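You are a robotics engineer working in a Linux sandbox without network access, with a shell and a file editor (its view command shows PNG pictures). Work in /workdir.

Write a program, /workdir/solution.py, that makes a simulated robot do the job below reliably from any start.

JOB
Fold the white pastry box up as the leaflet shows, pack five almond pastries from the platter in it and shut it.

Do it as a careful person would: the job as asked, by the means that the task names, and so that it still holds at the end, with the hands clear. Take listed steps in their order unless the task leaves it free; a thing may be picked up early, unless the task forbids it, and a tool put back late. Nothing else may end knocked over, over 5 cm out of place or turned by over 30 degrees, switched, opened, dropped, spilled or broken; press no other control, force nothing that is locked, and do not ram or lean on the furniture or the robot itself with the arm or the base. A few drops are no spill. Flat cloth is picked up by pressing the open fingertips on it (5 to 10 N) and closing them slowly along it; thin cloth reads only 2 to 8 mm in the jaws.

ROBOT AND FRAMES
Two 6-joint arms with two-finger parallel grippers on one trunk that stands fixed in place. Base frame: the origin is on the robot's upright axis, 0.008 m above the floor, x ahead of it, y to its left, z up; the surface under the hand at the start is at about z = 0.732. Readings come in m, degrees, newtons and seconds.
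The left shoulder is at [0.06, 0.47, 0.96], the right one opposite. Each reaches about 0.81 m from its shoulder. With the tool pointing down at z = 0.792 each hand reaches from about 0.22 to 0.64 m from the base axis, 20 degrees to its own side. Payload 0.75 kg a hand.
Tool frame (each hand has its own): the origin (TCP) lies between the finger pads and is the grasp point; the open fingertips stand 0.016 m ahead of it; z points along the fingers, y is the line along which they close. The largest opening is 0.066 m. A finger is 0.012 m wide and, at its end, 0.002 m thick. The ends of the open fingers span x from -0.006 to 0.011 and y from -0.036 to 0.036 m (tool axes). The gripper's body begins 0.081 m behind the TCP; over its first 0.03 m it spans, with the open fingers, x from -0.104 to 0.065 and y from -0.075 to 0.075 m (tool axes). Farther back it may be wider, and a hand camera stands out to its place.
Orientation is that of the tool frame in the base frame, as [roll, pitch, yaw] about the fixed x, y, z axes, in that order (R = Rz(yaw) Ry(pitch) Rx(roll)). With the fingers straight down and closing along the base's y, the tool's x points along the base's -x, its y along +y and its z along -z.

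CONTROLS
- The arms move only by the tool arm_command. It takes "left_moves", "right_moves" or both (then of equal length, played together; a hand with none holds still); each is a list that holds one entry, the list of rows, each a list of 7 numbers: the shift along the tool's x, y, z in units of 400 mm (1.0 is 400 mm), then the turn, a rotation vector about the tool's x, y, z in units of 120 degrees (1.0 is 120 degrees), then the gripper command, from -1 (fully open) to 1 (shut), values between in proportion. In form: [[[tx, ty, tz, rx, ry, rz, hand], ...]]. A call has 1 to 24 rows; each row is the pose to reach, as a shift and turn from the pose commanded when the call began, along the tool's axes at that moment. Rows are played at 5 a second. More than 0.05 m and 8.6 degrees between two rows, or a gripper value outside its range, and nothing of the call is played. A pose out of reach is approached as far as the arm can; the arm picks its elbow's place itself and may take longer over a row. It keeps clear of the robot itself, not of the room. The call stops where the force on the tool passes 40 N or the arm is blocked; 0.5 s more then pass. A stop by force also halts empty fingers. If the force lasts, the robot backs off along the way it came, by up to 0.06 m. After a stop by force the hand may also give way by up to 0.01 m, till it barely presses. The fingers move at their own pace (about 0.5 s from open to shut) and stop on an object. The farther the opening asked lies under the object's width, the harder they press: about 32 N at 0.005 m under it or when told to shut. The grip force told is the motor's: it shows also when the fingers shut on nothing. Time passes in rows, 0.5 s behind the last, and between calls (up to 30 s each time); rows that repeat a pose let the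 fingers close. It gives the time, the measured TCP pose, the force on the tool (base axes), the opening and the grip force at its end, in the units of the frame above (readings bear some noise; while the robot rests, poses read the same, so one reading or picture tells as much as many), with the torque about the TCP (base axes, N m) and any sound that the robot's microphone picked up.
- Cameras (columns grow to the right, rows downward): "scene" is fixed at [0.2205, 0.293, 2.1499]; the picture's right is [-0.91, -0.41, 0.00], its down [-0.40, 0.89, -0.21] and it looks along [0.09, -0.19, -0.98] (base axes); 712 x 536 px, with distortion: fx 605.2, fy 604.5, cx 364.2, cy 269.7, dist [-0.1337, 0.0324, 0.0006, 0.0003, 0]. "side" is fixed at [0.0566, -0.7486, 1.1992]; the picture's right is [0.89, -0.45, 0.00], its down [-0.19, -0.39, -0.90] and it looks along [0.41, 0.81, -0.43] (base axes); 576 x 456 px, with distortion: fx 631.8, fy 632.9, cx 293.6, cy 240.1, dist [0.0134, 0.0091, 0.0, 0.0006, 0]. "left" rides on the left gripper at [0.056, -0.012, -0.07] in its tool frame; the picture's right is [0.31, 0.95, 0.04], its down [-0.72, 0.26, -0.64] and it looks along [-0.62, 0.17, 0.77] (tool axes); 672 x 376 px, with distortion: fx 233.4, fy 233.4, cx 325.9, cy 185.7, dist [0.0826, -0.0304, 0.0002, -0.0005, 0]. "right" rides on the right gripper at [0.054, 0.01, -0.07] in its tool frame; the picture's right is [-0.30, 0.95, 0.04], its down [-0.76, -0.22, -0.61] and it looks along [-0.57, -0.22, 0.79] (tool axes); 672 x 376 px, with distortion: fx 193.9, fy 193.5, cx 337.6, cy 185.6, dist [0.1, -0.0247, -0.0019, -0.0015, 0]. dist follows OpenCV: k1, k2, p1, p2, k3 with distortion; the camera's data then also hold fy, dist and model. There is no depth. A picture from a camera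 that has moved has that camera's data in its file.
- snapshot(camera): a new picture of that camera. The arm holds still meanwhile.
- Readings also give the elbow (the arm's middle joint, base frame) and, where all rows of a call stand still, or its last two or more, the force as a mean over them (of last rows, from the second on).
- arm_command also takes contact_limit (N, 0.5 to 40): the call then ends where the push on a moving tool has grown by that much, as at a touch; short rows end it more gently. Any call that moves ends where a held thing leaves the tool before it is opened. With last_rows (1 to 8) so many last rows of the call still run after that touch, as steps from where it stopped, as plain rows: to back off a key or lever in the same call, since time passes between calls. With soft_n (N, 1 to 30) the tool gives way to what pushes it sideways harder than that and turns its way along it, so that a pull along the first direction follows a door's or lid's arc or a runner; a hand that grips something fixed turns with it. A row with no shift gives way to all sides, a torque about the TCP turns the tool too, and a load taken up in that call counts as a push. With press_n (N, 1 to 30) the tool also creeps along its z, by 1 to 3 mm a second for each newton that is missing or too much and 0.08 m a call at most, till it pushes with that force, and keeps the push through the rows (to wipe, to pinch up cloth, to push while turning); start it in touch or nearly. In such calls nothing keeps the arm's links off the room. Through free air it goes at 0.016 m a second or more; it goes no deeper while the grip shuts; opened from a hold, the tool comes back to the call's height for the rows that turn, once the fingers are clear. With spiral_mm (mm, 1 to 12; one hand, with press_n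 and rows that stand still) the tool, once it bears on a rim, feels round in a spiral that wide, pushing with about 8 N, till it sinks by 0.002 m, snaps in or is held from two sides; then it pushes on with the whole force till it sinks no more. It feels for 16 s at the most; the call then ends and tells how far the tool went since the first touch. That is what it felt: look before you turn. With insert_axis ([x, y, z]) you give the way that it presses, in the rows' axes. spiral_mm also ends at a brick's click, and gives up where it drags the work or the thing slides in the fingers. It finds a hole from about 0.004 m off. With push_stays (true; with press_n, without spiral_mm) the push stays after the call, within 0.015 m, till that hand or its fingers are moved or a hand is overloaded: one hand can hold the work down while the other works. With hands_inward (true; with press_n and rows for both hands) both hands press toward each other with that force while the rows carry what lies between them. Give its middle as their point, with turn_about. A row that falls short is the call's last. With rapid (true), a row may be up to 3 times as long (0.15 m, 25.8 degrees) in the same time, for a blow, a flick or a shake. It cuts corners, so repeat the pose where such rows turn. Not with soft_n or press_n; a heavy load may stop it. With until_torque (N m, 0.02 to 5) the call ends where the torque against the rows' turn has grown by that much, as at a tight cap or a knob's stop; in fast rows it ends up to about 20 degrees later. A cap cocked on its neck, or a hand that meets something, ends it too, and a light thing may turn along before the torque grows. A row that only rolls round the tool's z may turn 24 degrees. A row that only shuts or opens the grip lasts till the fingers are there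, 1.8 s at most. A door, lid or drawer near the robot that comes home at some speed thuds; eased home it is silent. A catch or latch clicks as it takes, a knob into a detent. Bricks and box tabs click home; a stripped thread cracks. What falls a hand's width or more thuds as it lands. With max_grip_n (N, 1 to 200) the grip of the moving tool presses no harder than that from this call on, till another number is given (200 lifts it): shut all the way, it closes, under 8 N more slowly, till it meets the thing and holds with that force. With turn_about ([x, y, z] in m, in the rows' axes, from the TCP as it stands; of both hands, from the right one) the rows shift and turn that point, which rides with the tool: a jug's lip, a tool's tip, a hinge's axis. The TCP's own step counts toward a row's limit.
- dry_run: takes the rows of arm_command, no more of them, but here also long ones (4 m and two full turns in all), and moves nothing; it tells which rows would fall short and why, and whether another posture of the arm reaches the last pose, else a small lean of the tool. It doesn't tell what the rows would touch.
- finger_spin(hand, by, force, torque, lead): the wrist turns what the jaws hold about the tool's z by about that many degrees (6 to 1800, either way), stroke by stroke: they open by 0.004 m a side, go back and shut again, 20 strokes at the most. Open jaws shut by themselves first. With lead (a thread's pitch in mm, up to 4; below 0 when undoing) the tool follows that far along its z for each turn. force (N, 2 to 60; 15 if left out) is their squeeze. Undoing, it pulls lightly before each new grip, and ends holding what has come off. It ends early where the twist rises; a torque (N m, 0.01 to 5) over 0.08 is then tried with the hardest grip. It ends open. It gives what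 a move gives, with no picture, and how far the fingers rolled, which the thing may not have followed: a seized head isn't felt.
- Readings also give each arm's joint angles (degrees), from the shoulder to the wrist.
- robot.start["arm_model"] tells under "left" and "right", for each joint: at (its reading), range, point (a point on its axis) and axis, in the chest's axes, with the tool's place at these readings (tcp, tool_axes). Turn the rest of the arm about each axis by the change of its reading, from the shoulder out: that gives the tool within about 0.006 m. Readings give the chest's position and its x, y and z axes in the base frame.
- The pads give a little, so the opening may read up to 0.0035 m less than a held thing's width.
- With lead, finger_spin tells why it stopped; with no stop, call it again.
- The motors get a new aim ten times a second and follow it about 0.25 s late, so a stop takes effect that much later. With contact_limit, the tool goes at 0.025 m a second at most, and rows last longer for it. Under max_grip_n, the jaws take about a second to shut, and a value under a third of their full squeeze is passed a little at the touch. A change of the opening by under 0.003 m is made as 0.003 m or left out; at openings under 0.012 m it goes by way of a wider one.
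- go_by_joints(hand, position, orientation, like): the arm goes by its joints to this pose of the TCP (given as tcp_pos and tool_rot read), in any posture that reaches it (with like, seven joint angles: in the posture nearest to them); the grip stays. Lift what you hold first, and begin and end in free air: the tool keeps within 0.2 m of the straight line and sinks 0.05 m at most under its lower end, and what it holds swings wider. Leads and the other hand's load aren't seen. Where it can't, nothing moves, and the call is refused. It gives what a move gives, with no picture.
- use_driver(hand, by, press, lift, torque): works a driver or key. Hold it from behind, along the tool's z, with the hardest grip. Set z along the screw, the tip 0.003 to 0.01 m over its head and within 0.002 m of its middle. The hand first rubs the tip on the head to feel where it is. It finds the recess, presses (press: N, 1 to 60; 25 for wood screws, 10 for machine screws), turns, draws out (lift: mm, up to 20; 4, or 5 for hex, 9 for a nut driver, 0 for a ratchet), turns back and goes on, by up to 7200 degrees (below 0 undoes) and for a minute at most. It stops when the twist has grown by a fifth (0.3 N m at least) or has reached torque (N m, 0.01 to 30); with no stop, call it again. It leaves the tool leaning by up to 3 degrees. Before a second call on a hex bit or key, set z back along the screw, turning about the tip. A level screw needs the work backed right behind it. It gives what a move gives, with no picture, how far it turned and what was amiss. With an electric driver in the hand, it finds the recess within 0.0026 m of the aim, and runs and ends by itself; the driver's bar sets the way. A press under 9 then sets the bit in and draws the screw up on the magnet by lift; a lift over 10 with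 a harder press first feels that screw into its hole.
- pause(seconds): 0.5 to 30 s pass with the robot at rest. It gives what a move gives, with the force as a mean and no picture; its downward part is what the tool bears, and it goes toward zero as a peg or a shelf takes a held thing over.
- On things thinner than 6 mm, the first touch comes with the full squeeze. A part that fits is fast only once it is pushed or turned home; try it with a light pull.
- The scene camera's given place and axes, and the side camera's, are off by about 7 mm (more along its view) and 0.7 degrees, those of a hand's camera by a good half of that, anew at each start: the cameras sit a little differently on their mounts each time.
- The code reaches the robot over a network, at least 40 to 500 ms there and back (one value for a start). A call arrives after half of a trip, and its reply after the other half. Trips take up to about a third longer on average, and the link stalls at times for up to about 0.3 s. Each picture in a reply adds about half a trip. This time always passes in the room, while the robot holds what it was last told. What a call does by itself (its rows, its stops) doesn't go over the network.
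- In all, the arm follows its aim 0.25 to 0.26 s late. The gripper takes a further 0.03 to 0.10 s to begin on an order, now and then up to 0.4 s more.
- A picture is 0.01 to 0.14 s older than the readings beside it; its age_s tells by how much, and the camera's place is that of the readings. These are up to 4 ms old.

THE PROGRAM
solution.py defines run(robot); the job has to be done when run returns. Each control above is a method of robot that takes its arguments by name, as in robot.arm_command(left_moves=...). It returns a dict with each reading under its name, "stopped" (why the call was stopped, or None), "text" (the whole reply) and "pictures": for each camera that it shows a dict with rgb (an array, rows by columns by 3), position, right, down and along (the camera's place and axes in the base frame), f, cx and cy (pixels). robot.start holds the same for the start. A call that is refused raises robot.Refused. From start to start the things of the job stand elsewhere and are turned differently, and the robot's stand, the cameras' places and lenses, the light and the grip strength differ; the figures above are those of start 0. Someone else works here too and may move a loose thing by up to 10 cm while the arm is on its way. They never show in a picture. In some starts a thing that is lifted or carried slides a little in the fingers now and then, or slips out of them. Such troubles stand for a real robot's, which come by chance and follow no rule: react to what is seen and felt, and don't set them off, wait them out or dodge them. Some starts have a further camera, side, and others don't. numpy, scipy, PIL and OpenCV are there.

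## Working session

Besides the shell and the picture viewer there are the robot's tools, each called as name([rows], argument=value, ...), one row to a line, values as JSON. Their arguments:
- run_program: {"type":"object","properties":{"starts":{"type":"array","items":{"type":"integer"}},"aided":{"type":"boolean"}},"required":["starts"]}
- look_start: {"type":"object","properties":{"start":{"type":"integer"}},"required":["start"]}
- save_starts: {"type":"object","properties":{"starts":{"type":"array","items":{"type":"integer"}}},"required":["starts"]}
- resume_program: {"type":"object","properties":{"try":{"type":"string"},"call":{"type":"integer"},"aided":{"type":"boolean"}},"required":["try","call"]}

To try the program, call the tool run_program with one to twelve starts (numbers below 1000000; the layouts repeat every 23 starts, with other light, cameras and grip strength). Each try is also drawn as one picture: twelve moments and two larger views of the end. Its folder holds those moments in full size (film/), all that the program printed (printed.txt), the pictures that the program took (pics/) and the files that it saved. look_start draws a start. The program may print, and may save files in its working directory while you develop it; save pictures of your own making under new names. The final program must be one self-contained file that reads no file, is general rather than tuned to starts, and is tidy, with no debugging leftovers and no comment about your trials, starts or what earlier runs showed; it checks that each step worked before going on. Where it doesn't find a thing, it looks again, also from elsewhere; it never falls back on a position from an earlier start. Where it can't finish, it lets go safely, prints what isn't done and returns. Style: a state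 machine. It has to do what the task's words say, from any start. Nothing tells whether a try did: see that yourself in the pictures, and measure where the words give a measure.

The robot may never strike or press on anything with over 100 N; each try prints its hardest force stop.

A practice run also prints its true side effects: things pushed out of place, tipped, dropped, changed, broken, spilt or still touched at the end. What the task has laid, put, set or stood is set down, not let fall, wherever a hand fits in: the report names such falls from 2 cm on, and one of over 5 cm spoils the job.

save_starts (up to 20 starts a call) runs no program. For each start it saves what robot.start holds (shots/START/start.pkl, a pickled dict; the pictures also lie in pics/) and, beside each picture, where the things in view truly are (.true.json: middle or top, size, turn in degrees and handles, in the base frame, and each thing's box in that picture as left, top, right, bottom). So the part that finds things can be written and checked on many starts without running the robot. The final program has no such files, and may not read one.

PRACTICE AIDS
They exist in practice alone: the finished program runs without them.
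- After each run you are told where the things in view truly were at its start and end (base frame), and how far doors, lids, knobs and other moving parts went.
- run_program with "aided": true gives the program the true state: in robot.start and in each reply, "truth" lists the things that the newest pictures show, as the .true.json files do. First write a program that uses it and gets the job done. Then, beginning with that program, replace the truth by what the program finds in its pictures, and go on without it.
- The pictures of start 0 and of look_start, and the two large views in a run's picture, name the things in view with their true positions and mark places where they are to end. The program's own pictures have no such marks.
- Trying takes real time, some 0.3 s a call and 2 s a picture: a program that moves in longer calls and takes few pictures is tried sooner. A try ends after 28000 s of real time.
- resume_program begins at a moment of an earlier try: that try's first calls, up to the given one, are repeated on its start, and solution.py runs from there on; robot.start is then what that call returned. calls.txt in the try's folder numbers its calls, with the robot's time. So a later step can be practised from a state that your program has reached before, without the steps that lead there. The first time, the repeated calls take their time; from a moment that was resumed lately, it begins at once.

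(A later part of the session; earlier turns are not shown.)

```bash
cd /workdir && cat src/base.py src/kin.py src/view.py src/arm.py
```

```text
import numpy as np
import cv2
from scipy import ndimage, optimize
from scipy.spatial.transform import Rotation

HANDS = ("left", "right")
TIP = 0.016
OPEN = 0.066
UP = np.array([0.0, 0.0, 1.0])
DOWN = np.diag([-1.0, 1.0, -1.0])


def vec(*a):
    return np.array(a, float)


def unit(v):
    return v / np.linalg.norm(v)


def turn(axis, degrees):
    x, y, z = unit(np.asarray(axis, float))
    K, a = np.array([[0, -z, y], [z, 0, -x], [-y, x, 0]]), np.radians(degrees)
    return np.eye(3) + np.sin(a) * K + (1 - np.cos(a)) * K @ K


def rotvec(R):
    return Rotation.from_matrix(R).as_rotvec(degrees=True)


def frame(R=np.eye(3), p=(0, 0, 0)):
    T = np.eye(4)
    T[:3, :3], T[:3, 3] = R, p
    return T


def inv(T):
    return frame(T[:3, :3].T, -T[:3, :3].T @ T[:3, 3])


def apply(T, P):
    return np.asarray(P, float) @ T[:3, :3].T + T[:3, 3]


def about(point, axis, degrees):
    R = turn(axis, degrees)
    return frame(R, np.asarray(point) - R @ np.asarray(point))


def shift(*p):
    return frame(p=np.ravel(p))


def blend(A, B, t):
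    R = A[:3, :3] @ Rotation.from_rotvec(t * rotvec(A[:3, :3].T @ B[:3, :3]), degrees=True).as_matrix()
    return frame(R, (1 - t) * A[:3, 3] + t * B[:3, 3])


def tool_axes(z, y):
    z = unit(np.asarray(z, float))
    y = unit(y - z * np.dot(y, z))
    return np.column_stack([np.cross(y, z), y, z])


def sin(degrees):
    return np.sin(np.radians(degrees))


def cos(degrees):
    return np.cos(np.radians(degrees))


class Chain:
    """Kinematics of one arm; poses are those of the point between the fingertips."""

    USED = [0, 1, 3, 4, 5, 6]

    def __init__(self, model, chest):
        self.at = np.array(model["at"])[self.USED]
        self.range = np.array(model["range"])[self.USED]
        points = apply(chest, model["point"])[self.USED]
        axes = (np.array(model["axis"]) @ chest[:3, :3].T)[self.USED]
        R = Rotation.from_matrix(np.array(model["tool_axes"]).T).as_matrix()
        tip = chest @ frame(R, model["tcp"]) @ shift(0, 0, TIP)
        undo, self.points, self.axes = np.eye(4), [], []
        for point, axis, angle in zip(points, axes, self.at):
            self.points.append(apply(undo, point))
            self.axes.append(np.round(undo[:3, :3] @ axis))
            undo = undo @ about(point, axis, -angle)
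        self.shoulder = points[1]
        upper = self.points[2] - self.points[1]
        self.upper, self.bend = np.linalg.norm(upper), np.arctan2(upper[0], upper[2])
        self.fore = np.linalg.norm(points[4] - points[2])
        self.hand = np.linalg.norm(tip[:3, 3] - points[4])
        self.home = frame(np.round((undo @ tip)[:3, :3]), (undo @ tip)[:3, 3])

    def links(self, q):
        T, out = np.eye(4), []
        for point, axis, angle in zip(self.points, self.axes, q):
            T = T @ about(point, axis, angle)
            out.append(T)
        return out

    def forward(self, q):
        return self.links(q)[-1] @ self.home

    def jacobian(self, q):
        links = self.links(q)
        tip = (links[-1] @ self.home)[:3, 3]
        axes = np.array([T[:3, :3] @ a for T, a in zip(links, self.axes)])
        points = np.array([apply(T, p) for T, p in zip(links, self.points)])
        return np.vstack([np.cross(axes, tip - points).T, axes.T])

    def weight(self, q):
        """Rough torque of gravity on the shoulder and the elbow."""
        links = self.links(q)
        elbow, wrist = apply(links[2], self.points[2]), apply(links[4], self.points[4])
        masses = ((0.8, (self.shoulder + 2 * elbow) / 3), (0.73, (elbow + wrist) / 2),
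                  (0.8, apply(links[-1] @ self.home, [0, 0, -0.12])))
        out = links[0][:3, 0]
        return [9.81 * sum(m * (p - joint) @ out for m, p in masses[k:])
                for k, joint in enumerate((self.shoulder, elbow))]

    def inverse(self, T, near=None):
        """Joint angles for a pose, elbow up, or None if it is out of reach."""
        d = T[:3, 3] - self.hand * T[:3, 2] - self.shoulder
        a, b, c = self.upper, self.fore, np.linalg.norm(d)
        if not abs(a - b) < c < a + b:
            return None
        lean = np.arctan2(np.hypot(d[0], d[1]), d[2]) - np.arccos((a * a + c * c - b * b) / (2 * a * c))
        elbow = np.pi - np.arccos((a * a + b * b - c * c) / (2 * a * b))
        q = np.degrees([np.arctan2(d[1], d[0]) * self.axes[0][2], lean - self.bend, elbow + self.bend])
        M = (turn(self.axes[0], q[0]) @ turn(self.axes[1], q[1] + q[2])).T @ T[:3, :3] @ self.home[:3, :3].T
        roll, spin = np.arctan2(M[1, 2], M[0, 2]), np.arctan2(M[2, 1], -M[2, 0])
        roll, pitch, spin = np.degrees([roll, np.arccos(np.clip(M[2, 2], -1, 1)), spin])
        signs = vec(self.axes[3][2], 1, self.axes[5][2])
        options = [np.r_[q, (signs * w + 180) % 360 - 180]
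                   for w in ((roll, pitch, spin), (roll + 180, -pitch, spin + 180))]
        if near is None:
            return options[0]
        return min(options, key=lambda o: np.abs(o - near).max())

    def margin(self, T):
        """Degrees left to the nearest joint limit; negative if the pose can't be reached."""
        q = self.inverse(T)
        if q is None:
            return -90.0
        return float(np.minimum(q - self.range[:, 0], self.range[:, 1] - q).min())


class View:
    """One picture with its lens; `pose` is the camera's frame in the base frame."""

    def __init__(self, picture):
        self.rgb = np.asarray(picture["rgb"]).astype(np.float32)
        axes = np.column_stack([picture["right"], picture["down"], picture["along"]])
        self.pose = frame(Rotation.from_matrix(axes).as_matrix(), picture["position"])
        self.focal = vec(picture["f"], picture.get("fy", picture["f"]))
        self.centre = vec(picture["cx"], picture["cy"])
        self.dist = np.asarray(picture.get("dist", np.zeros(5)), float)
        self.size = vec(self.rgb.shape[1], self.rgb.shape[0])
        corners = self.rays(vec([0, 0], [1, 0], [0, 1], [1, 1]) * self.size)
        self.widest = 1.05 * (corners[:, :2] ** 2).sum(1).max()

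    def bend(self, xy):
        k1, k2, p1, p2, k3 = self.dist
        x, y = xy[..., 0], xy[..., 1]
        r = x * x + y * y
        gain = 1 + r * (k1 + r * (k2 + r * k3))
        return np.stack([x * gain + 2 * p1 * x * y + p2 * (r + 2 * x * x),
                         y * gain + p1 * (r + 2 * y * y) + 2 * p2 * x * y], -1)

    def rays(self, pixels):
        """Directions in the camera's frame."""
        goal = (np.asarray(pixels, float) - self.centre) / self.focal
        xy = goal.copy()
        for _ in range(15):
            xy = np.clip(xy + goal - self.bend(xy), -1.3 * np.abs(goal) - 0.02, 1.3 * np.abs(goal) + 0.02)
        return np.concatenate([xy, np.ones_like(xy[..., :1])], -1)

    def project(self, P):
        """Pixels of points given in the camera's frame."""
        xy = P[..., :2] / np.maximum(P[..., 2:], 1e-4)
        over = np.sqrt(np.maximum((xy ** 2).sum(-1, keepdims=True) / self.widest, 1))
        return self.bend(xy / over) * over * self.focal + self.centre

    def inside(self, pixels, border=2):
        return ((pixels > border) & (pixels < self.size - 1 - border)).all(-1)


def sample(image, pixels):
    flat = np.clip(pixels.reshape(-1, 2), -9, 9999).astype(np.float32)
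    count = len(flat)
    flat = np.resize(flat, (count // 1000 + 1, 1000, 2))
    out = cv2.remap(image, flat, None, cv2.INTER_LINEAR, borderMode=cv2.BORDER_REPLICATE)
    return out.reshape(-1, *image.shape[2:])[:count].reshape(*pixels.shape[:-1], *image.shape[2:])


class Trouble(Exception):
    """A step did not work out."""


class Arm:
    """One arm: its calibration, its last command and its last reading."""

    STIFFNESS = vec(3.0, 4.0, 3.5, 2.0, 2.5, 0.5)

    def __init__(self, name, start):
        self.name = name
        self.chain = Chain(start["arm_model"][name], frame(np.array(start["chest axes"]).T, start["chest position"]))
        self.offset = np.zeros(6)
        self.read(start)
        self.mount = inv(self.chain.forward(self.q)) @ View(start["pictures"][name]).pose
        self.aim_gap = self.gap
        self.assume(self.q)

    def read(self, reply):
        R = Rotation.from_euler("xyz", reply[self.name + "_tool_rot"], degrees=True).as_matrix()
        angles = np.array(reply[self.name + "_joint angles"])[Chain.USED]
        q = self.chain.inverse(frame(R, reply[self.name + "_tcp_pos"]) @ shift(0, 0, TIP), angles)
        self.q = angles if q is None or np.abs(q - angles).max() > 1.5 else q
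        self.gap = reply[self.name + "_finger_gap"]
        self.grip = reply[self.name + "_finger_force"]
        self.force = np.array(reply[self.name + "_ft_force"])

    def assume(self, q):
        """Take q as what the motors are now told."""
        self.told, self.wanted = q.copy(), self.q.copy()
        self.slack, self.trim = np.full(6, 0.5), np.zeros(6)
        self.aim, self.aim_push = self.pose, np.zeros(3)

    @property
    def pose(self):
        return self.chain.forward(self.q + self.offset)

    def angles(self, T):
        q = self.chain.inverse(T)
        return None if q is None else q - self.offset

    def margin(self, T):
        """Degrees to the nearest joint limit or to the stretched wrist; negative out of reach."""
        q = self.angles(T)
        if q is None:
            return -90.0
        return float(min((q - self.chain.range[:, 0]).min(), (self.chain.range[:, 1] - q).min(), q[4] - 6))

    def lag(self, q):
        """How far friction leaves each joint off its command, going up and going down."""
        shoulder, elbow = self.chain.weight(q)
        return (vec(-0.15, 0.2, 0.25 * elbow - 0.85, -0.3, -0.3, -0.3),
                vec(0.15, 0.25 * shoulder + 0.55, 0.3 * elbow - 0.1, 0.3, 0.3, 0.3))

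    def command(self, T, push):
        """Motor angles that bring the tool to T with the given push, allowing for friction."""
        if self.margin(T) < 0:
            raise Trouble(f"a pose is out of the {self.name} arm's reach")
        q = self.angles(T)
        self.slack = np.clip(self.slack - (q - self.wanted) / 0.12, 0, 1)
        rising, falling = self.lag(q)
        self.wanted, self.aim, self.aim_push = q, T, push
        load = self.chain.jacobian(q)[:3].T @ push / self.STIFFNESS
        q = q - rising - self.slack * (falling - rising) + load + self.trim
        return np.clip(q, self.chain.range[:, 0] + 0.5, self.chain.range[:, 1] - 0.5)


class Path:
    """Steps (pose, finger gap, push) for one arm, five a second."""

    def __init__(self, arm):
        self.arm, self.steps = arm, []

    @property
    def end(self):
        return self.steps[-1] if self.steps else (self.arm.aim, self.arm.aim_gap, self.arm.aim_push)

    def to(self, T=None, gap=None, push=None, step=0.035, degrees=7.0, rows=1):
        A, gap0, push0 = self.end
        T, gap = A if T is None else T, gap0 if gap is None else gap
        push = push0 if push is None else np.asarray(push, float) * np.ones(3)
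        rows = int(np.ceil(max(rows, np.linalg.norm(T[:3, 3] - A[:3, 3]) / step,
                               np.linalg.norm(rotvec(A[:3, :3].T @ T[:3, :3])) / degrees)))
        for t in np.arange(1, rows + 1) / rows:
            self.steps.append((blend(A, T, t), gap0 + t * (gap - gap0), push0 + t * (push - push0)))
        return self


class Rig:
    """Both arms and the cameras."""

    def __init__(self, robot):
        self.robot = robot
        self.left, self.right = self.arms = [Arm(name, robot.start) for name in HANDS]
        self.heard = ""

    def take(self, reply):
        for arm in self.arms:
            arm.read(reply)
        self.heard += " ".join(line for line in reply["text"].split("\n") if "sound" in line)
        return reply

    def rows(self, arm, motors, gaps):
        home, rows = inv(arm.chain.forward(arm.told) @ shift(0, 0, -TIP)), []
        for q, gap in zip(motors, gaps):
            D = home @ arm.chain.forward(q) @ shift(0, 0, -TIP)
            rows.append([*(D[:3, 3] / 0.4).tolist(), *(rotvec(D[:3, :3]) / 120).tolist(),
                         float(np.clip(1 - 2 * gap / OPEN, -1, 1))])
        arm.told, arm.aim_gap = motors[-1], gaps[-1]
        return [rows]

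    def play(self, *paths, **options):
        """Play the paths together."""
        count = max(len(path.steps) for path in paths)
        tracks = [[np.r_[path.arm.told, path.arm.aim_gap]] for path in paths]
        for k in range(count):
            goals, parts = [], 1
            for path, track in zip(paths, tracks):
                T, gap, push = path.steps[k] if k < len(path.steps) else path.end
                goals.append(np.r_[path.arm.command(T, push), gap])
                A, B = (path.arm.chain.forward(q[:6]) @ shift(0, 0, -TIP) for q in (track[-1], goals[-1]))
                parts = max(parts, np.linalg.norm(B[:3, 3] - A[:3, 3]) / 0.046,
                            np.linalg.norm(rotvec(A[:3, :3].T @ B[:3, :3])) / 7.8)
            for goal, track in zip(goals, tracks):
                track.extend(np.linspace(track[-1], goal, int(np.ceil(parts)) + 1)[1:])
        for k in range(1, len(tracks[0]), 20):
            moves = {}
            for path, track in zip(paths, tracks):
                part = np.array(track[k:k + 20])
                moves[path.arm.name + "_moves"] = self.rows(path.arm, part[:, :6], part[:, 6])
            reply = self.take(self.robot.arm_command(**moves, **options))
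            if reply["stopped"]:
                for path in paths:
                    path.arm.assume(path.arm.q)
                raise Trouble(str(reply["stopped"]))

    def settle(self, arm, within=0.0008, tries=4):
        """Trim the command till the tool is at its aim (in free air)."""
        for _ in range(tries):
            if np.linalg.norm(arm.pose[:3, 3] - arm.aim[:3, 3]) < within:
                return
            error = arm.wanted - arm.q
            turned = (np.abs(error) > 0.06) & ((error < 0) != (arm.slack > 0.5))
            arm.slack = np.where(turned, np.where(error < 0, 0.85, 0.15), arm.slack)
            arm.trim = np.clip(arm.trim + np.where(turned, 0, error), -1, 1)
            self.play(Path(arm).to())

    def jump(self, arm, T):
        """Go to a pose by the joints, which also makes the command known exactly."""
        q = arm.angles(T)
        tcp = arm.chain.forward(q) @ shift(0, 0, -TIP)
        self.take(self.robot.go_by_joints(
            hand=arm.name, position=tcp[:3, 3].tolist(), like=np.insert(q, 2, 0).tolist(),
            orientation=Rotation.from_matrix(tcp[:3, :3]).as_euler("xyz", degrees=True).tolist()))
        arm.assume(q)

    def look(self, camera):
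        view = View(self.robot.snapshot(camera=camera)["pictures"][camera])
        for arm in self.arms:
            if arm.name == camera:
                view.q, view.gap, view.pose = arm.q, arm.gap, arm.pose @ arm.mount
        return view
```

```bash
cd /workdir && cat src/box.py src/dev.py exp/common.py exp/e4.py exp/e3.py; cat tools/mk.sh tools/mx.sh tools/out.sh tools/lib.py
```

```text
CARD = 0.003
HALF = CARD / 2


def mirrored(half):
    return half + [(-x, y) for x, y in half[::-1]]


def blank():
    """The die-cut blank: name -> (parent, hinge point, outward direction, outline), flat, in mm.

    x runs from the near side to the far side, y from the front wall to the lid.
    """
    parts = {
        "floor": (None, (0, 0), (0, 1), mirrored([(111.5, -91.6), (111.5, 91.6)])),
        "front": ("floor", (0, -91.6), (0, -1), mirrored([(111.5, -140.8), (111.5, -91.6)])),
        "rim": ("front", (0, -140.8), (0, -1), mirrored([(109.2, -147.5), (109.2, -140.8)])),
        "inner": ("rim", (0, -147.5), (0, -1),
                  mirrored([(45, -195.1), (45, -198.2), (78, -198.2), (78, -195.1), (106.4, -195.1), (108.9, -147.5)])),
        "back": ("floor", (0, 91.6), (0, 1), mirrored([(111.5, 91.6), (111.5, 140.8)])),
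        "lid": ("back", (0, 140.8), (0, 1), mirrored([(107.5, 140.8), (107.5, 314)])),
        "flap": ("lid", (0, 314), (0, 1), mirrored([(102.7, 314), (91, 355.3)])),
    }
    for side, s in (("near", -1), ("far", 1)):
        for name, parent, hinge, out, outline in (
                ("side", "floor", (111.5, 0), (1, 0), [(111.5, -88.2), (161.1, -88.2), (161.1, 88.2), (111.5, 88.2)]),
                ("front ear", side + " side", (136.8, -88.2), (0, -1),
                 [(113.8, -148.6), (149, -148.6), (159.2, -130), (159.2, -88.2), (113.8, -88.2)]),
                ("back ear", side + " side", (136.8, 88.2), (0, 1),
                 [(113.8, 88.2), (159.2, 88.2), (159.2, 126), (149, 144.4), (113.8, 144.4)]),
                ("wing", "lid", (106.6, 227.5), (1, 0),
                 [(106.6, 146), (118, 149.5), (128, 158), (138.2, 171.9), (148.5, 191.2), (148.5, 291.7), (106.6, 307.8)])):
            parts[f"{side} {name}"] = (parent, (s * hinge[0], hinge[1]), (s * out[0], out[1]),
                                       [(s * x, y) for x, y in outline][::s])
    return parts


class Panel:
    """A stiff part of the blank. Its frame: x along its crease, y across the panel, z to the box's inside."""

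    def __init__(self, parent, hinge, out, outline):
        self.parent = parent
        self.flat = frame(tool_axes(UP, vec(*out, 0)), vec(*hinge, 0) / 1000)
        self.outline = apply(inv(self.flat), np.c_[outline, np.zeros(len(outline))] / 1000)
        self.length = self.outline[:, 1].max()


PANELS = {name: Panel(*data) for name, data in blank().items()}


class Box:
    """Where the box's floor is and how far each crease is bent."""

    def __init__(self, pose, angles=None):
        self.pose = pose
        self.angles = {name: 0.0 for name in PANELS} | (angles or {})

    def crease(self, name):
        """The frame that the panel would have if its own crease were flat."""
        parent = PANELS[name].parent
        return self.pose if parent is None else self.panel(parent) @ inv(PANELS[parent].flat) @ PANELS[name].flat

    def panel(self, name):
        return self.crease(name) @ frame(turn((1, 0, 0), self.angles[name]))

    def bent(self, angles):
        return Box(self.pose, self.angles | angles)


import pickle, json, time, traceback
np.set_printoptions(precision=4, suppress=True, linewidth=160)
_out = open('out.txt', 'w')
def P(*a): print(*a, file=_out, flush=True)
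def mm(x): return (np.asarray(x) * 1000).round(1)

class Spy:
    def __init__(s, robot):
        s.r = robot; s.start = robot.start; s.Refused = robot.Refused; s.n = 0; s.T = {}; s.all = []; s.upd(robot.start)
    def upd(s, o):
        s.o = o; s.now = {}; s.all = o.get('truth') or []
        for t in s.all:
            if 'box' in t['name']: s.T[t['name'][17:]] = t; s.now[t['name'][17:]] = t
    def __getattr__(s, name):
        def f(**kw):
            s.n += 1; o = getattr(s.r, name)(**kw); s.upd(o)
            extra = [l for l in o['text'].split('\n') if l and not l.startswith(('time_s', 'left_', 'right_', 'chest', 'left joints', 'right joints'))]
            if extra and name != 'snapshot': P('   !', s.n, *extra)
            return o
        return f
    def box(s):
        t = s.T['']; yaw = t['yaw']
        if 'left side' in s.now and 'right side' in s.now:
            d = np.array(s.now['right side']['pivot']) - s.now['left side']['pivot']; yaw = np.degrees(np.arctan2(d[1], d[0]))
        return frame(turn(UP, yaw), t['centre'])
    def angles(s):
        return ' '.join(f"{''.join(w[0] for w in k.split())}={t['now']}" for k, t in sorted(s.now.items()) if abs(t.get('now', 0)) > 0.4)
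    def say(s, tag, *arms):
        B = s.box(); b = s.T['']
        P(f'{s.n:3d} {tag:9s}', *[f"{a.name[0]}{mm((inv(B)@a.pose)[:3,3])} err{mm(B[:3,:3].T@(a.pose[:3,3]-a.aim[:3,3]))}{(B[:3,:3].T@rotvec(a.pose[:3,:3]@a.aim[:3,:3].T)).round(1)} F{a.force.round().astype(int)} g{a.gap*1000:.1f}/{a.grip}" for a in arms],
          f"B{mm(B[:3,3]).astype(int)}{b['yaw']:.0f}/{b['tilt']}", s.angles())

def D6(x): return frame(Rotation.from_rotvec(x[:3], degrees=True).as_matrix(), np.array(x[3:]) / 1000)

NAMES = {'front wall': 'front', 'wall top': 'rim', 'inner wall': 'inner', 'back wall': 'back', 'lid': 'lid', 'lid flap': 'flap'}
for _a, _b in (('left', 'near'), ('right', 'far')):
    for _c, _d in (('side', 'side'), ('front ear', 'front ear'), ('back ear', 'back ear'), ('lid wing', 'wing')): NAMES[f'{_a} {_c}'] = f'{_b} {_d}'
def true_box(s, z=None):
    box = Box(s.box(), {NAMES[k]: t['now'] for k, t in s.T.items() if k in NAMES})
    A = [(apply(inv(box.pose), box.crease(NAMES[k])[:3, 3]), t['pivot']) for k, t in s.now.items() if k in NAMES] + [(np.zeros(3), s.T['']['centre'])]
    if len(A) > 3:
        a, b = (np.array([complex(*x[i][:2]) for x in A]) for i in (0, 1))
        r = ((b - b.mean()) * (a - a.mean()).conj()).sum(); r /= abs(r); c = b.mean() - r * a.mean()
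        box.pose = frame(turn(UP, np.degrees(np.angle(r))), (c.real, c.imag, box.pose[2, 3]))
    if z: box.pose[2, 3] = z
    return box

def straddle(H, at, phi, gap, flip=1, along=0.0, lean=0.0):
    """tool pose: inner fingertip at (y,z)=at in crease frame H, fingers close along direction phi"""
    y = vec(0, cos(phi), sin(phi)); z = vec(0, sin(phi), -cos(phi))
    return H @ frame(tool_axes(z, flip * y) @ turn((0, 1, 0), lean), vec(along, *at) + y * gap / 2)

class X:
    def __init__(x, robot, p=(0.4, 0.25, 0.93)):
        x.s = Spy(robot)
        if 'arm_model' not in robot.start or 'left' not in robot.start.get('pictures', {}):
            x.s.start = dict(robot.start); x.s.start['arm_model'] = MODEL
            x.s.start['pictures'] = {h: x.s.snapshot(camera=h)['pictures'][h] for h in HANDS}
        x.rig = Rig(x.s); x.L = L = x.rig.left; x.R = x.rig.right
        x.rig.jump(L, shift(0, 0, 0.01) @ L.pose)
        L.offset = vec(0.62, 0.07, 0.14, -1.72, -0.26, 0.89); L.mount = D6([0.24, -0.54, -0.01, 1.56, 4.57, -2.75]) @ L.mount; L.assume(L.told)
        x.rig.look('scene')
    @property
    def box(x): return true_box(x.s, 0.7414)
    def go(x, tag, *a, arm=None, **k):
        arm = arm or x.L
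        x.rig.play(Path(arm).to(*a, **k)); x.s.say(tag, arm)
    def play(x, tag, p, **k):
        x.rig.play(p, **k); x.s.say(tag, p.arm)
    def travel(x, T, gap, z=0.83, arm=None):
        L = arm or x.L; p = Path(L); A = L.aim
        A = shift(0, 0, max(0, z - A[2, 3])) @ A; B = shift(0, 0, max(0, z - T[2, 3])) @ T
        p.to(A, push=0); qa, qb = L.chain.inverse(A), L.chain.inverse(B)
        n = int(np.abs(qa - qb).max() / 7) + 1
        for t in np.arange(1, n + 1) / n: p.to(L.chain.forward(qa + t * (qb - qa)), gap)
        x.rig.play(p.to(T, step=0.02))
    def best(x, f, opts, arm=None):
        L = arm or x.L
        m = [min(min(L.margin(T) for T in f(o)), 25) for o in opts]; i = int(np.argmax(m)); P('  best', opts[i], round(m[i], 1)); return opts[i]
    def lift(x, name, Lf=None, top=42, along=0.0, press=15, sq=0.007):
        L = x.L; H = x.box.crease(name); Lf = Lf or PANELS[name].length; a = 0.005; at = (-a, HALF); g = Lf + a
        x.o = o = x.best(lambda o: [straddle(H, at, phi, g, *o) for phi in (-3, 20, 45)], [(f, along, l) for l in (0,) for f in (1, -1)])
        x.travel(straddle(H, (-a - 0.002, 0.012), -2.5, g + 0.006, *o), g + 0.006)
        p = Path(L).to(straddle(H, (-a - 0.002, HALF + 0.001), -2.5, g + 0.006, *o), step=0.004)
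        p.to(straddle(H, at, -2.7, g, *o), g, push=(0, 0, -2)).to().to(push=(0, 0, -press)).to(gap=g - sq).to()
        x.play('squeeze', p); p = Path(L)
        for phi in np.arange(3, top + 1, 6.5): p.to(straddle(H, (-a + 0.002, HALF), phi, g - 0.002, *o))
        x.play('lift', p)
        x.go('open', straddle(H, at, phi, g + 0.006, *o), g + 0.006, push=(0, 0, -5), rows=2)
    def ratchet(x, name, goal, Lf=None, top=45, angle=None):
        L = x.L; b = x.box; H = b.crease(name); Lf = Lf or PANELS[name].length; a = 0.005; at = (-a, HALF); o = x.o
        th = angle or b.angles[name]
        gap = lambda th, phi: a * cos(phi) - HALF * sin(phi) + Lf * cos(th - phi) + HALF * sin(th - phi) - 0.096 * Lf * sin(th - phi)
        p = Path(L); g = min(OPEN, Lf + a + 0.006)
        p.to(straddle(H, at, 0, g, *o), g, push=(0, 0, -5))
        g = gap(th, 0)
        p.to(straddle(H, at, 0, g, *o), g, push=(0, 0, -10), rows=3).to(gap=max(0, g - 0.005)).to()
        x.play('take', p); p = Path(L)
        end = min(top, goal - th)
        for phi in np.linspace(0, end, 8)[1:]:
            g = gap(th + phi, phi); p.to(straddle(H, at, phi, g, *o), max(0, g - 0.005))
        x.play(f'to{th+end:.0f}', p); p = Path(L)
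        for phi in np.linspace(end, end - 25, 5)[1:]:
            g = gap(th + phi, phi); p.to(straddle(H, at, phi, g, *o), max(0, g - 0.005))
        g = min(OPEN, g + 0.012)
        x.play('let', p.to(straddle(H, at, phi, g, *o), g, push=(0, 0, -5), rows=2))
    def fold(x, name, goal=90, **k):
        x.lift(name, **k)
        for i in range(5):
            th = x.box.angles[name]
            if th > goal - 4 or th < 5: break
            x.ratchet(name, goal + 25)
        x.go('up', shift(0, 0, 0.08) @ x.L.aim, push=0)
    def ear(x, name, goal=120):
        L = x.L; b = x.box; H = b.crease(name); th = b.angles[name]
        c = H[:3, 3]; sg = np.sign(H[2, 0]); out = unit(H[:3, 1] * vec(1, 1, 0))
        def pose(a, flip):
            d = turn(UP, sg * a) @ out
            return frame(tool_axes(-UP, flip * np.cross(UP, d)), c * vec(1, 1, 0) + d * 0.033 + UP * (0.7414 + 0.018)) @ shift(-0.003, 0, 0)
        f = x.best(lambda f: [pose(a, f) for a in np.linspace(th, goal, 20)], [1, -1])
        x.travel(pose(th, f), 0.025)
        x.go('pinch', gap=0, rows=3); p = Path(L)
        for a in np.linspace(th, goal, 18): p.to(pose(a, f))
        x.play('twist', p); p = Path(L)
        for a in np.linspace(goal, 90, 5): p.to(pose(a, f))
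        x.play('let', p.to(gap=0.02, rows=2))
        x.go('up', shift(0, 0, 0.06) @ L.aim)
MODEL = {'left': {'at': [52.01, 17.61, 0.0, 77.26, 0.05, 85.93, 51.91], 'range': [[-175.0, 175.0], [-104.0, 70.0], [0.0, 0.0], [2.0, 178.0], [-175.0, 175.0], [-105.0, 126.0], [-175.0, 175.0]], 'point': [[0.06, 0.47, -0.0481], [0.06, 0.47, 0.0], [0.06, 0.47, 0.0], [0.1508, 0.3537, 0.2679], [0.2735, 0.1967, 0.2509], [0.3348, 0.1182, 0.2425], [0.3338, 0.1192, 0.1377]], 'axis': [[0.0, 0.0, -1.0], [0.7881, 0.6155, 0.0], [0.0, 0.0, 0.0], [0.7881, 0.6155, 0.0], [-0.6133, 0.7853, 0.0849], [0.7881, 0.6156, -0.0009], [0.0093, -0.0103, 0.9999]], 'slides': [False, False, False, False, False, False, False], 'tcp': [0.333, 0.1202, 0.0427], 'tool_axes': [[-1.0, 0.0009, 0.0085], [0.001, 0.9999, 0.0103], [-0.0085, 0.0103, -0.9999]]}, 'right': {'at': [40.64, 7.6, 0.0, 86.35, 0.05, 86.64, 40.59], 'range': [[-175.0, 175.0], [-104.0, 70.0], [0.0, 0.0], [2.0, 178.0], [-175.0, 175.0], [-105.0, 126.0], [-175.0, 175.0]], 'point': [[0.06, -0.47, -0.048], [0.06, -0.47, 0.0], [0.06, -0.47, 0.0], [0.1349, -0.4057, 0.2895], [0.2863, -0.2758, 0.2757], [0.362, -0.2108, 0.2689], [0.3611, -0.2114, 0.1641]], 'axis': [[0.0, 0.0, 1.0], [-0.6513, 0.7588, 0.0], [0.0, 0.0, 0.0], [-0.6513, 0.7588, 0.0], [0.757, 0.6498, -0.0688], [-0.6513, 0.7588, 0.0008], [-0.0083, -0.0061, -0.9999]], 'slides': [False, False, False, False, False, False, False], 'tcp': [0.3604, -0.212, 0.0691], 'tool_axes': [[-1.0, -0.0001, 0.0076], [-0.0001, 1.0, -0.0061], [-0.0076, -0.0061, -1.0]]}}
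def run(robot):
    x=X(robot)
    x.fold('near side'); x.rig.look('side')
    x.fold('far side'); x.rig.look('side')
    for n in('far front ear','far back ear','near back ear','near front ear'): x.ear(n)
    x.rig.look('side')
def run(robot):
    s=Spy(robot); rig=Rig(s); L=rig.left
    rig.jump(L,frame(DOWN,(0.4,0.3,0.95)))
    L.offset=vec(0.62,0.07,0.14,-1.72,-0.26,0.89); L.mount=D6([0.24,-0.54,-0.01,1.56,4.57,-2.75])@L.mount; L.assume(L.told)
    B=frame(turn(UP,-0.5),(0.4108,0.1997,0.7415))
    def pose(sin_,z,phi,gap,v=0.0):
        # inner finger tip at distance sin_ outward of near hinge, height z above table
        n=vec(-1,0,0); y=n*cos(phi)+UP*sin(phi); zt=n*sin(phi)-UP*cos(phi)
        p=vec(-0.1115,v,-0.0015)+n*sin_+UP*z+y*gap/2
        return B@frame(tool_axes(zt,-y),p)
    def go(tag,*a,**k):
        rig.play(Path(L).to(*a,**k)); s.say(tag,L)
    for press,sq,top in((8,0.049,20),(8,0.049,40),(12,0.046,40),(14,0.043,40)):
        B=s.box()@shift(0,0,0.0005)
        if s.T['left side']['now']>3: break
        go('above',pose(-0.007,0.03,-2.5,0.060),0.060,push=0)
        go('low',pose(-0.007,0.008,-2.5,0.060),step=0.01)
        go('touch',pose(-0.007,0.003,-2.5,0.060),push=(0,0,-2),step=0.003)
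        go('g',pose(-0.007,0.003,-2.7,0.056),0.056)
        go('press',push=(0,0,-press))
        go('sq',gap=sq+0.002)
        for phi in range(10,top+1,10):
            go(f'phi{phi}',pose(-0.007,0.003,phi,0.055),degrees=4)
        g=0.066
        go(f'open',pose(-0.006,0.003,phi,g),g)
        rig.take(s.pause(seconds=3));s.say('3s',L)
        go('up',pose(-0.007,0.03,-2.5,0.060),0.066,push=0)
        rig.look('left')
#!/bin/bash
cd /workdir; cat "$@" > solution.py; python3 -m py_compile solution.py && date
#!/bin/bash
/workdir/tools/mk.sh src/base.py src/kin.py src/view.py src/arm.py src/box.py src/dev.py exp/common.py "$@"
#!/bin/bash
cd /workdir; date; n=$(ls runs | tail -1 | cut -d_ -f1); for d in runs/${n}_*; do echo $d; cat $d/out.txt; done
import pickle,sys,os
for f in ['base','kin','view','arm','box']: exec(open(f'/workdir/src/{f}.py').read())
np.set_printoptions(precision=4, suppress=True, linewidth=160)
def start(i): return pickle.load(open(f'/workdir/shots/{i}/start.pkl','rb'))
def chains(s): return {h:Chain(s['arm_model'][h],frame(np.array(s['chest axes']).T,s['chest position'])) for h in HANDS}
def readT(o,h): return frame(Rotation.from_euler('xyz', o[h + '_tool_rot'], degrees=True).as_matrix(), o[h + '_tcp_pos']) @ shift(0, 0, TIP)
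def readq(o,h): return np.array(o[h+'_joint angles'])[Chain.USED]
```

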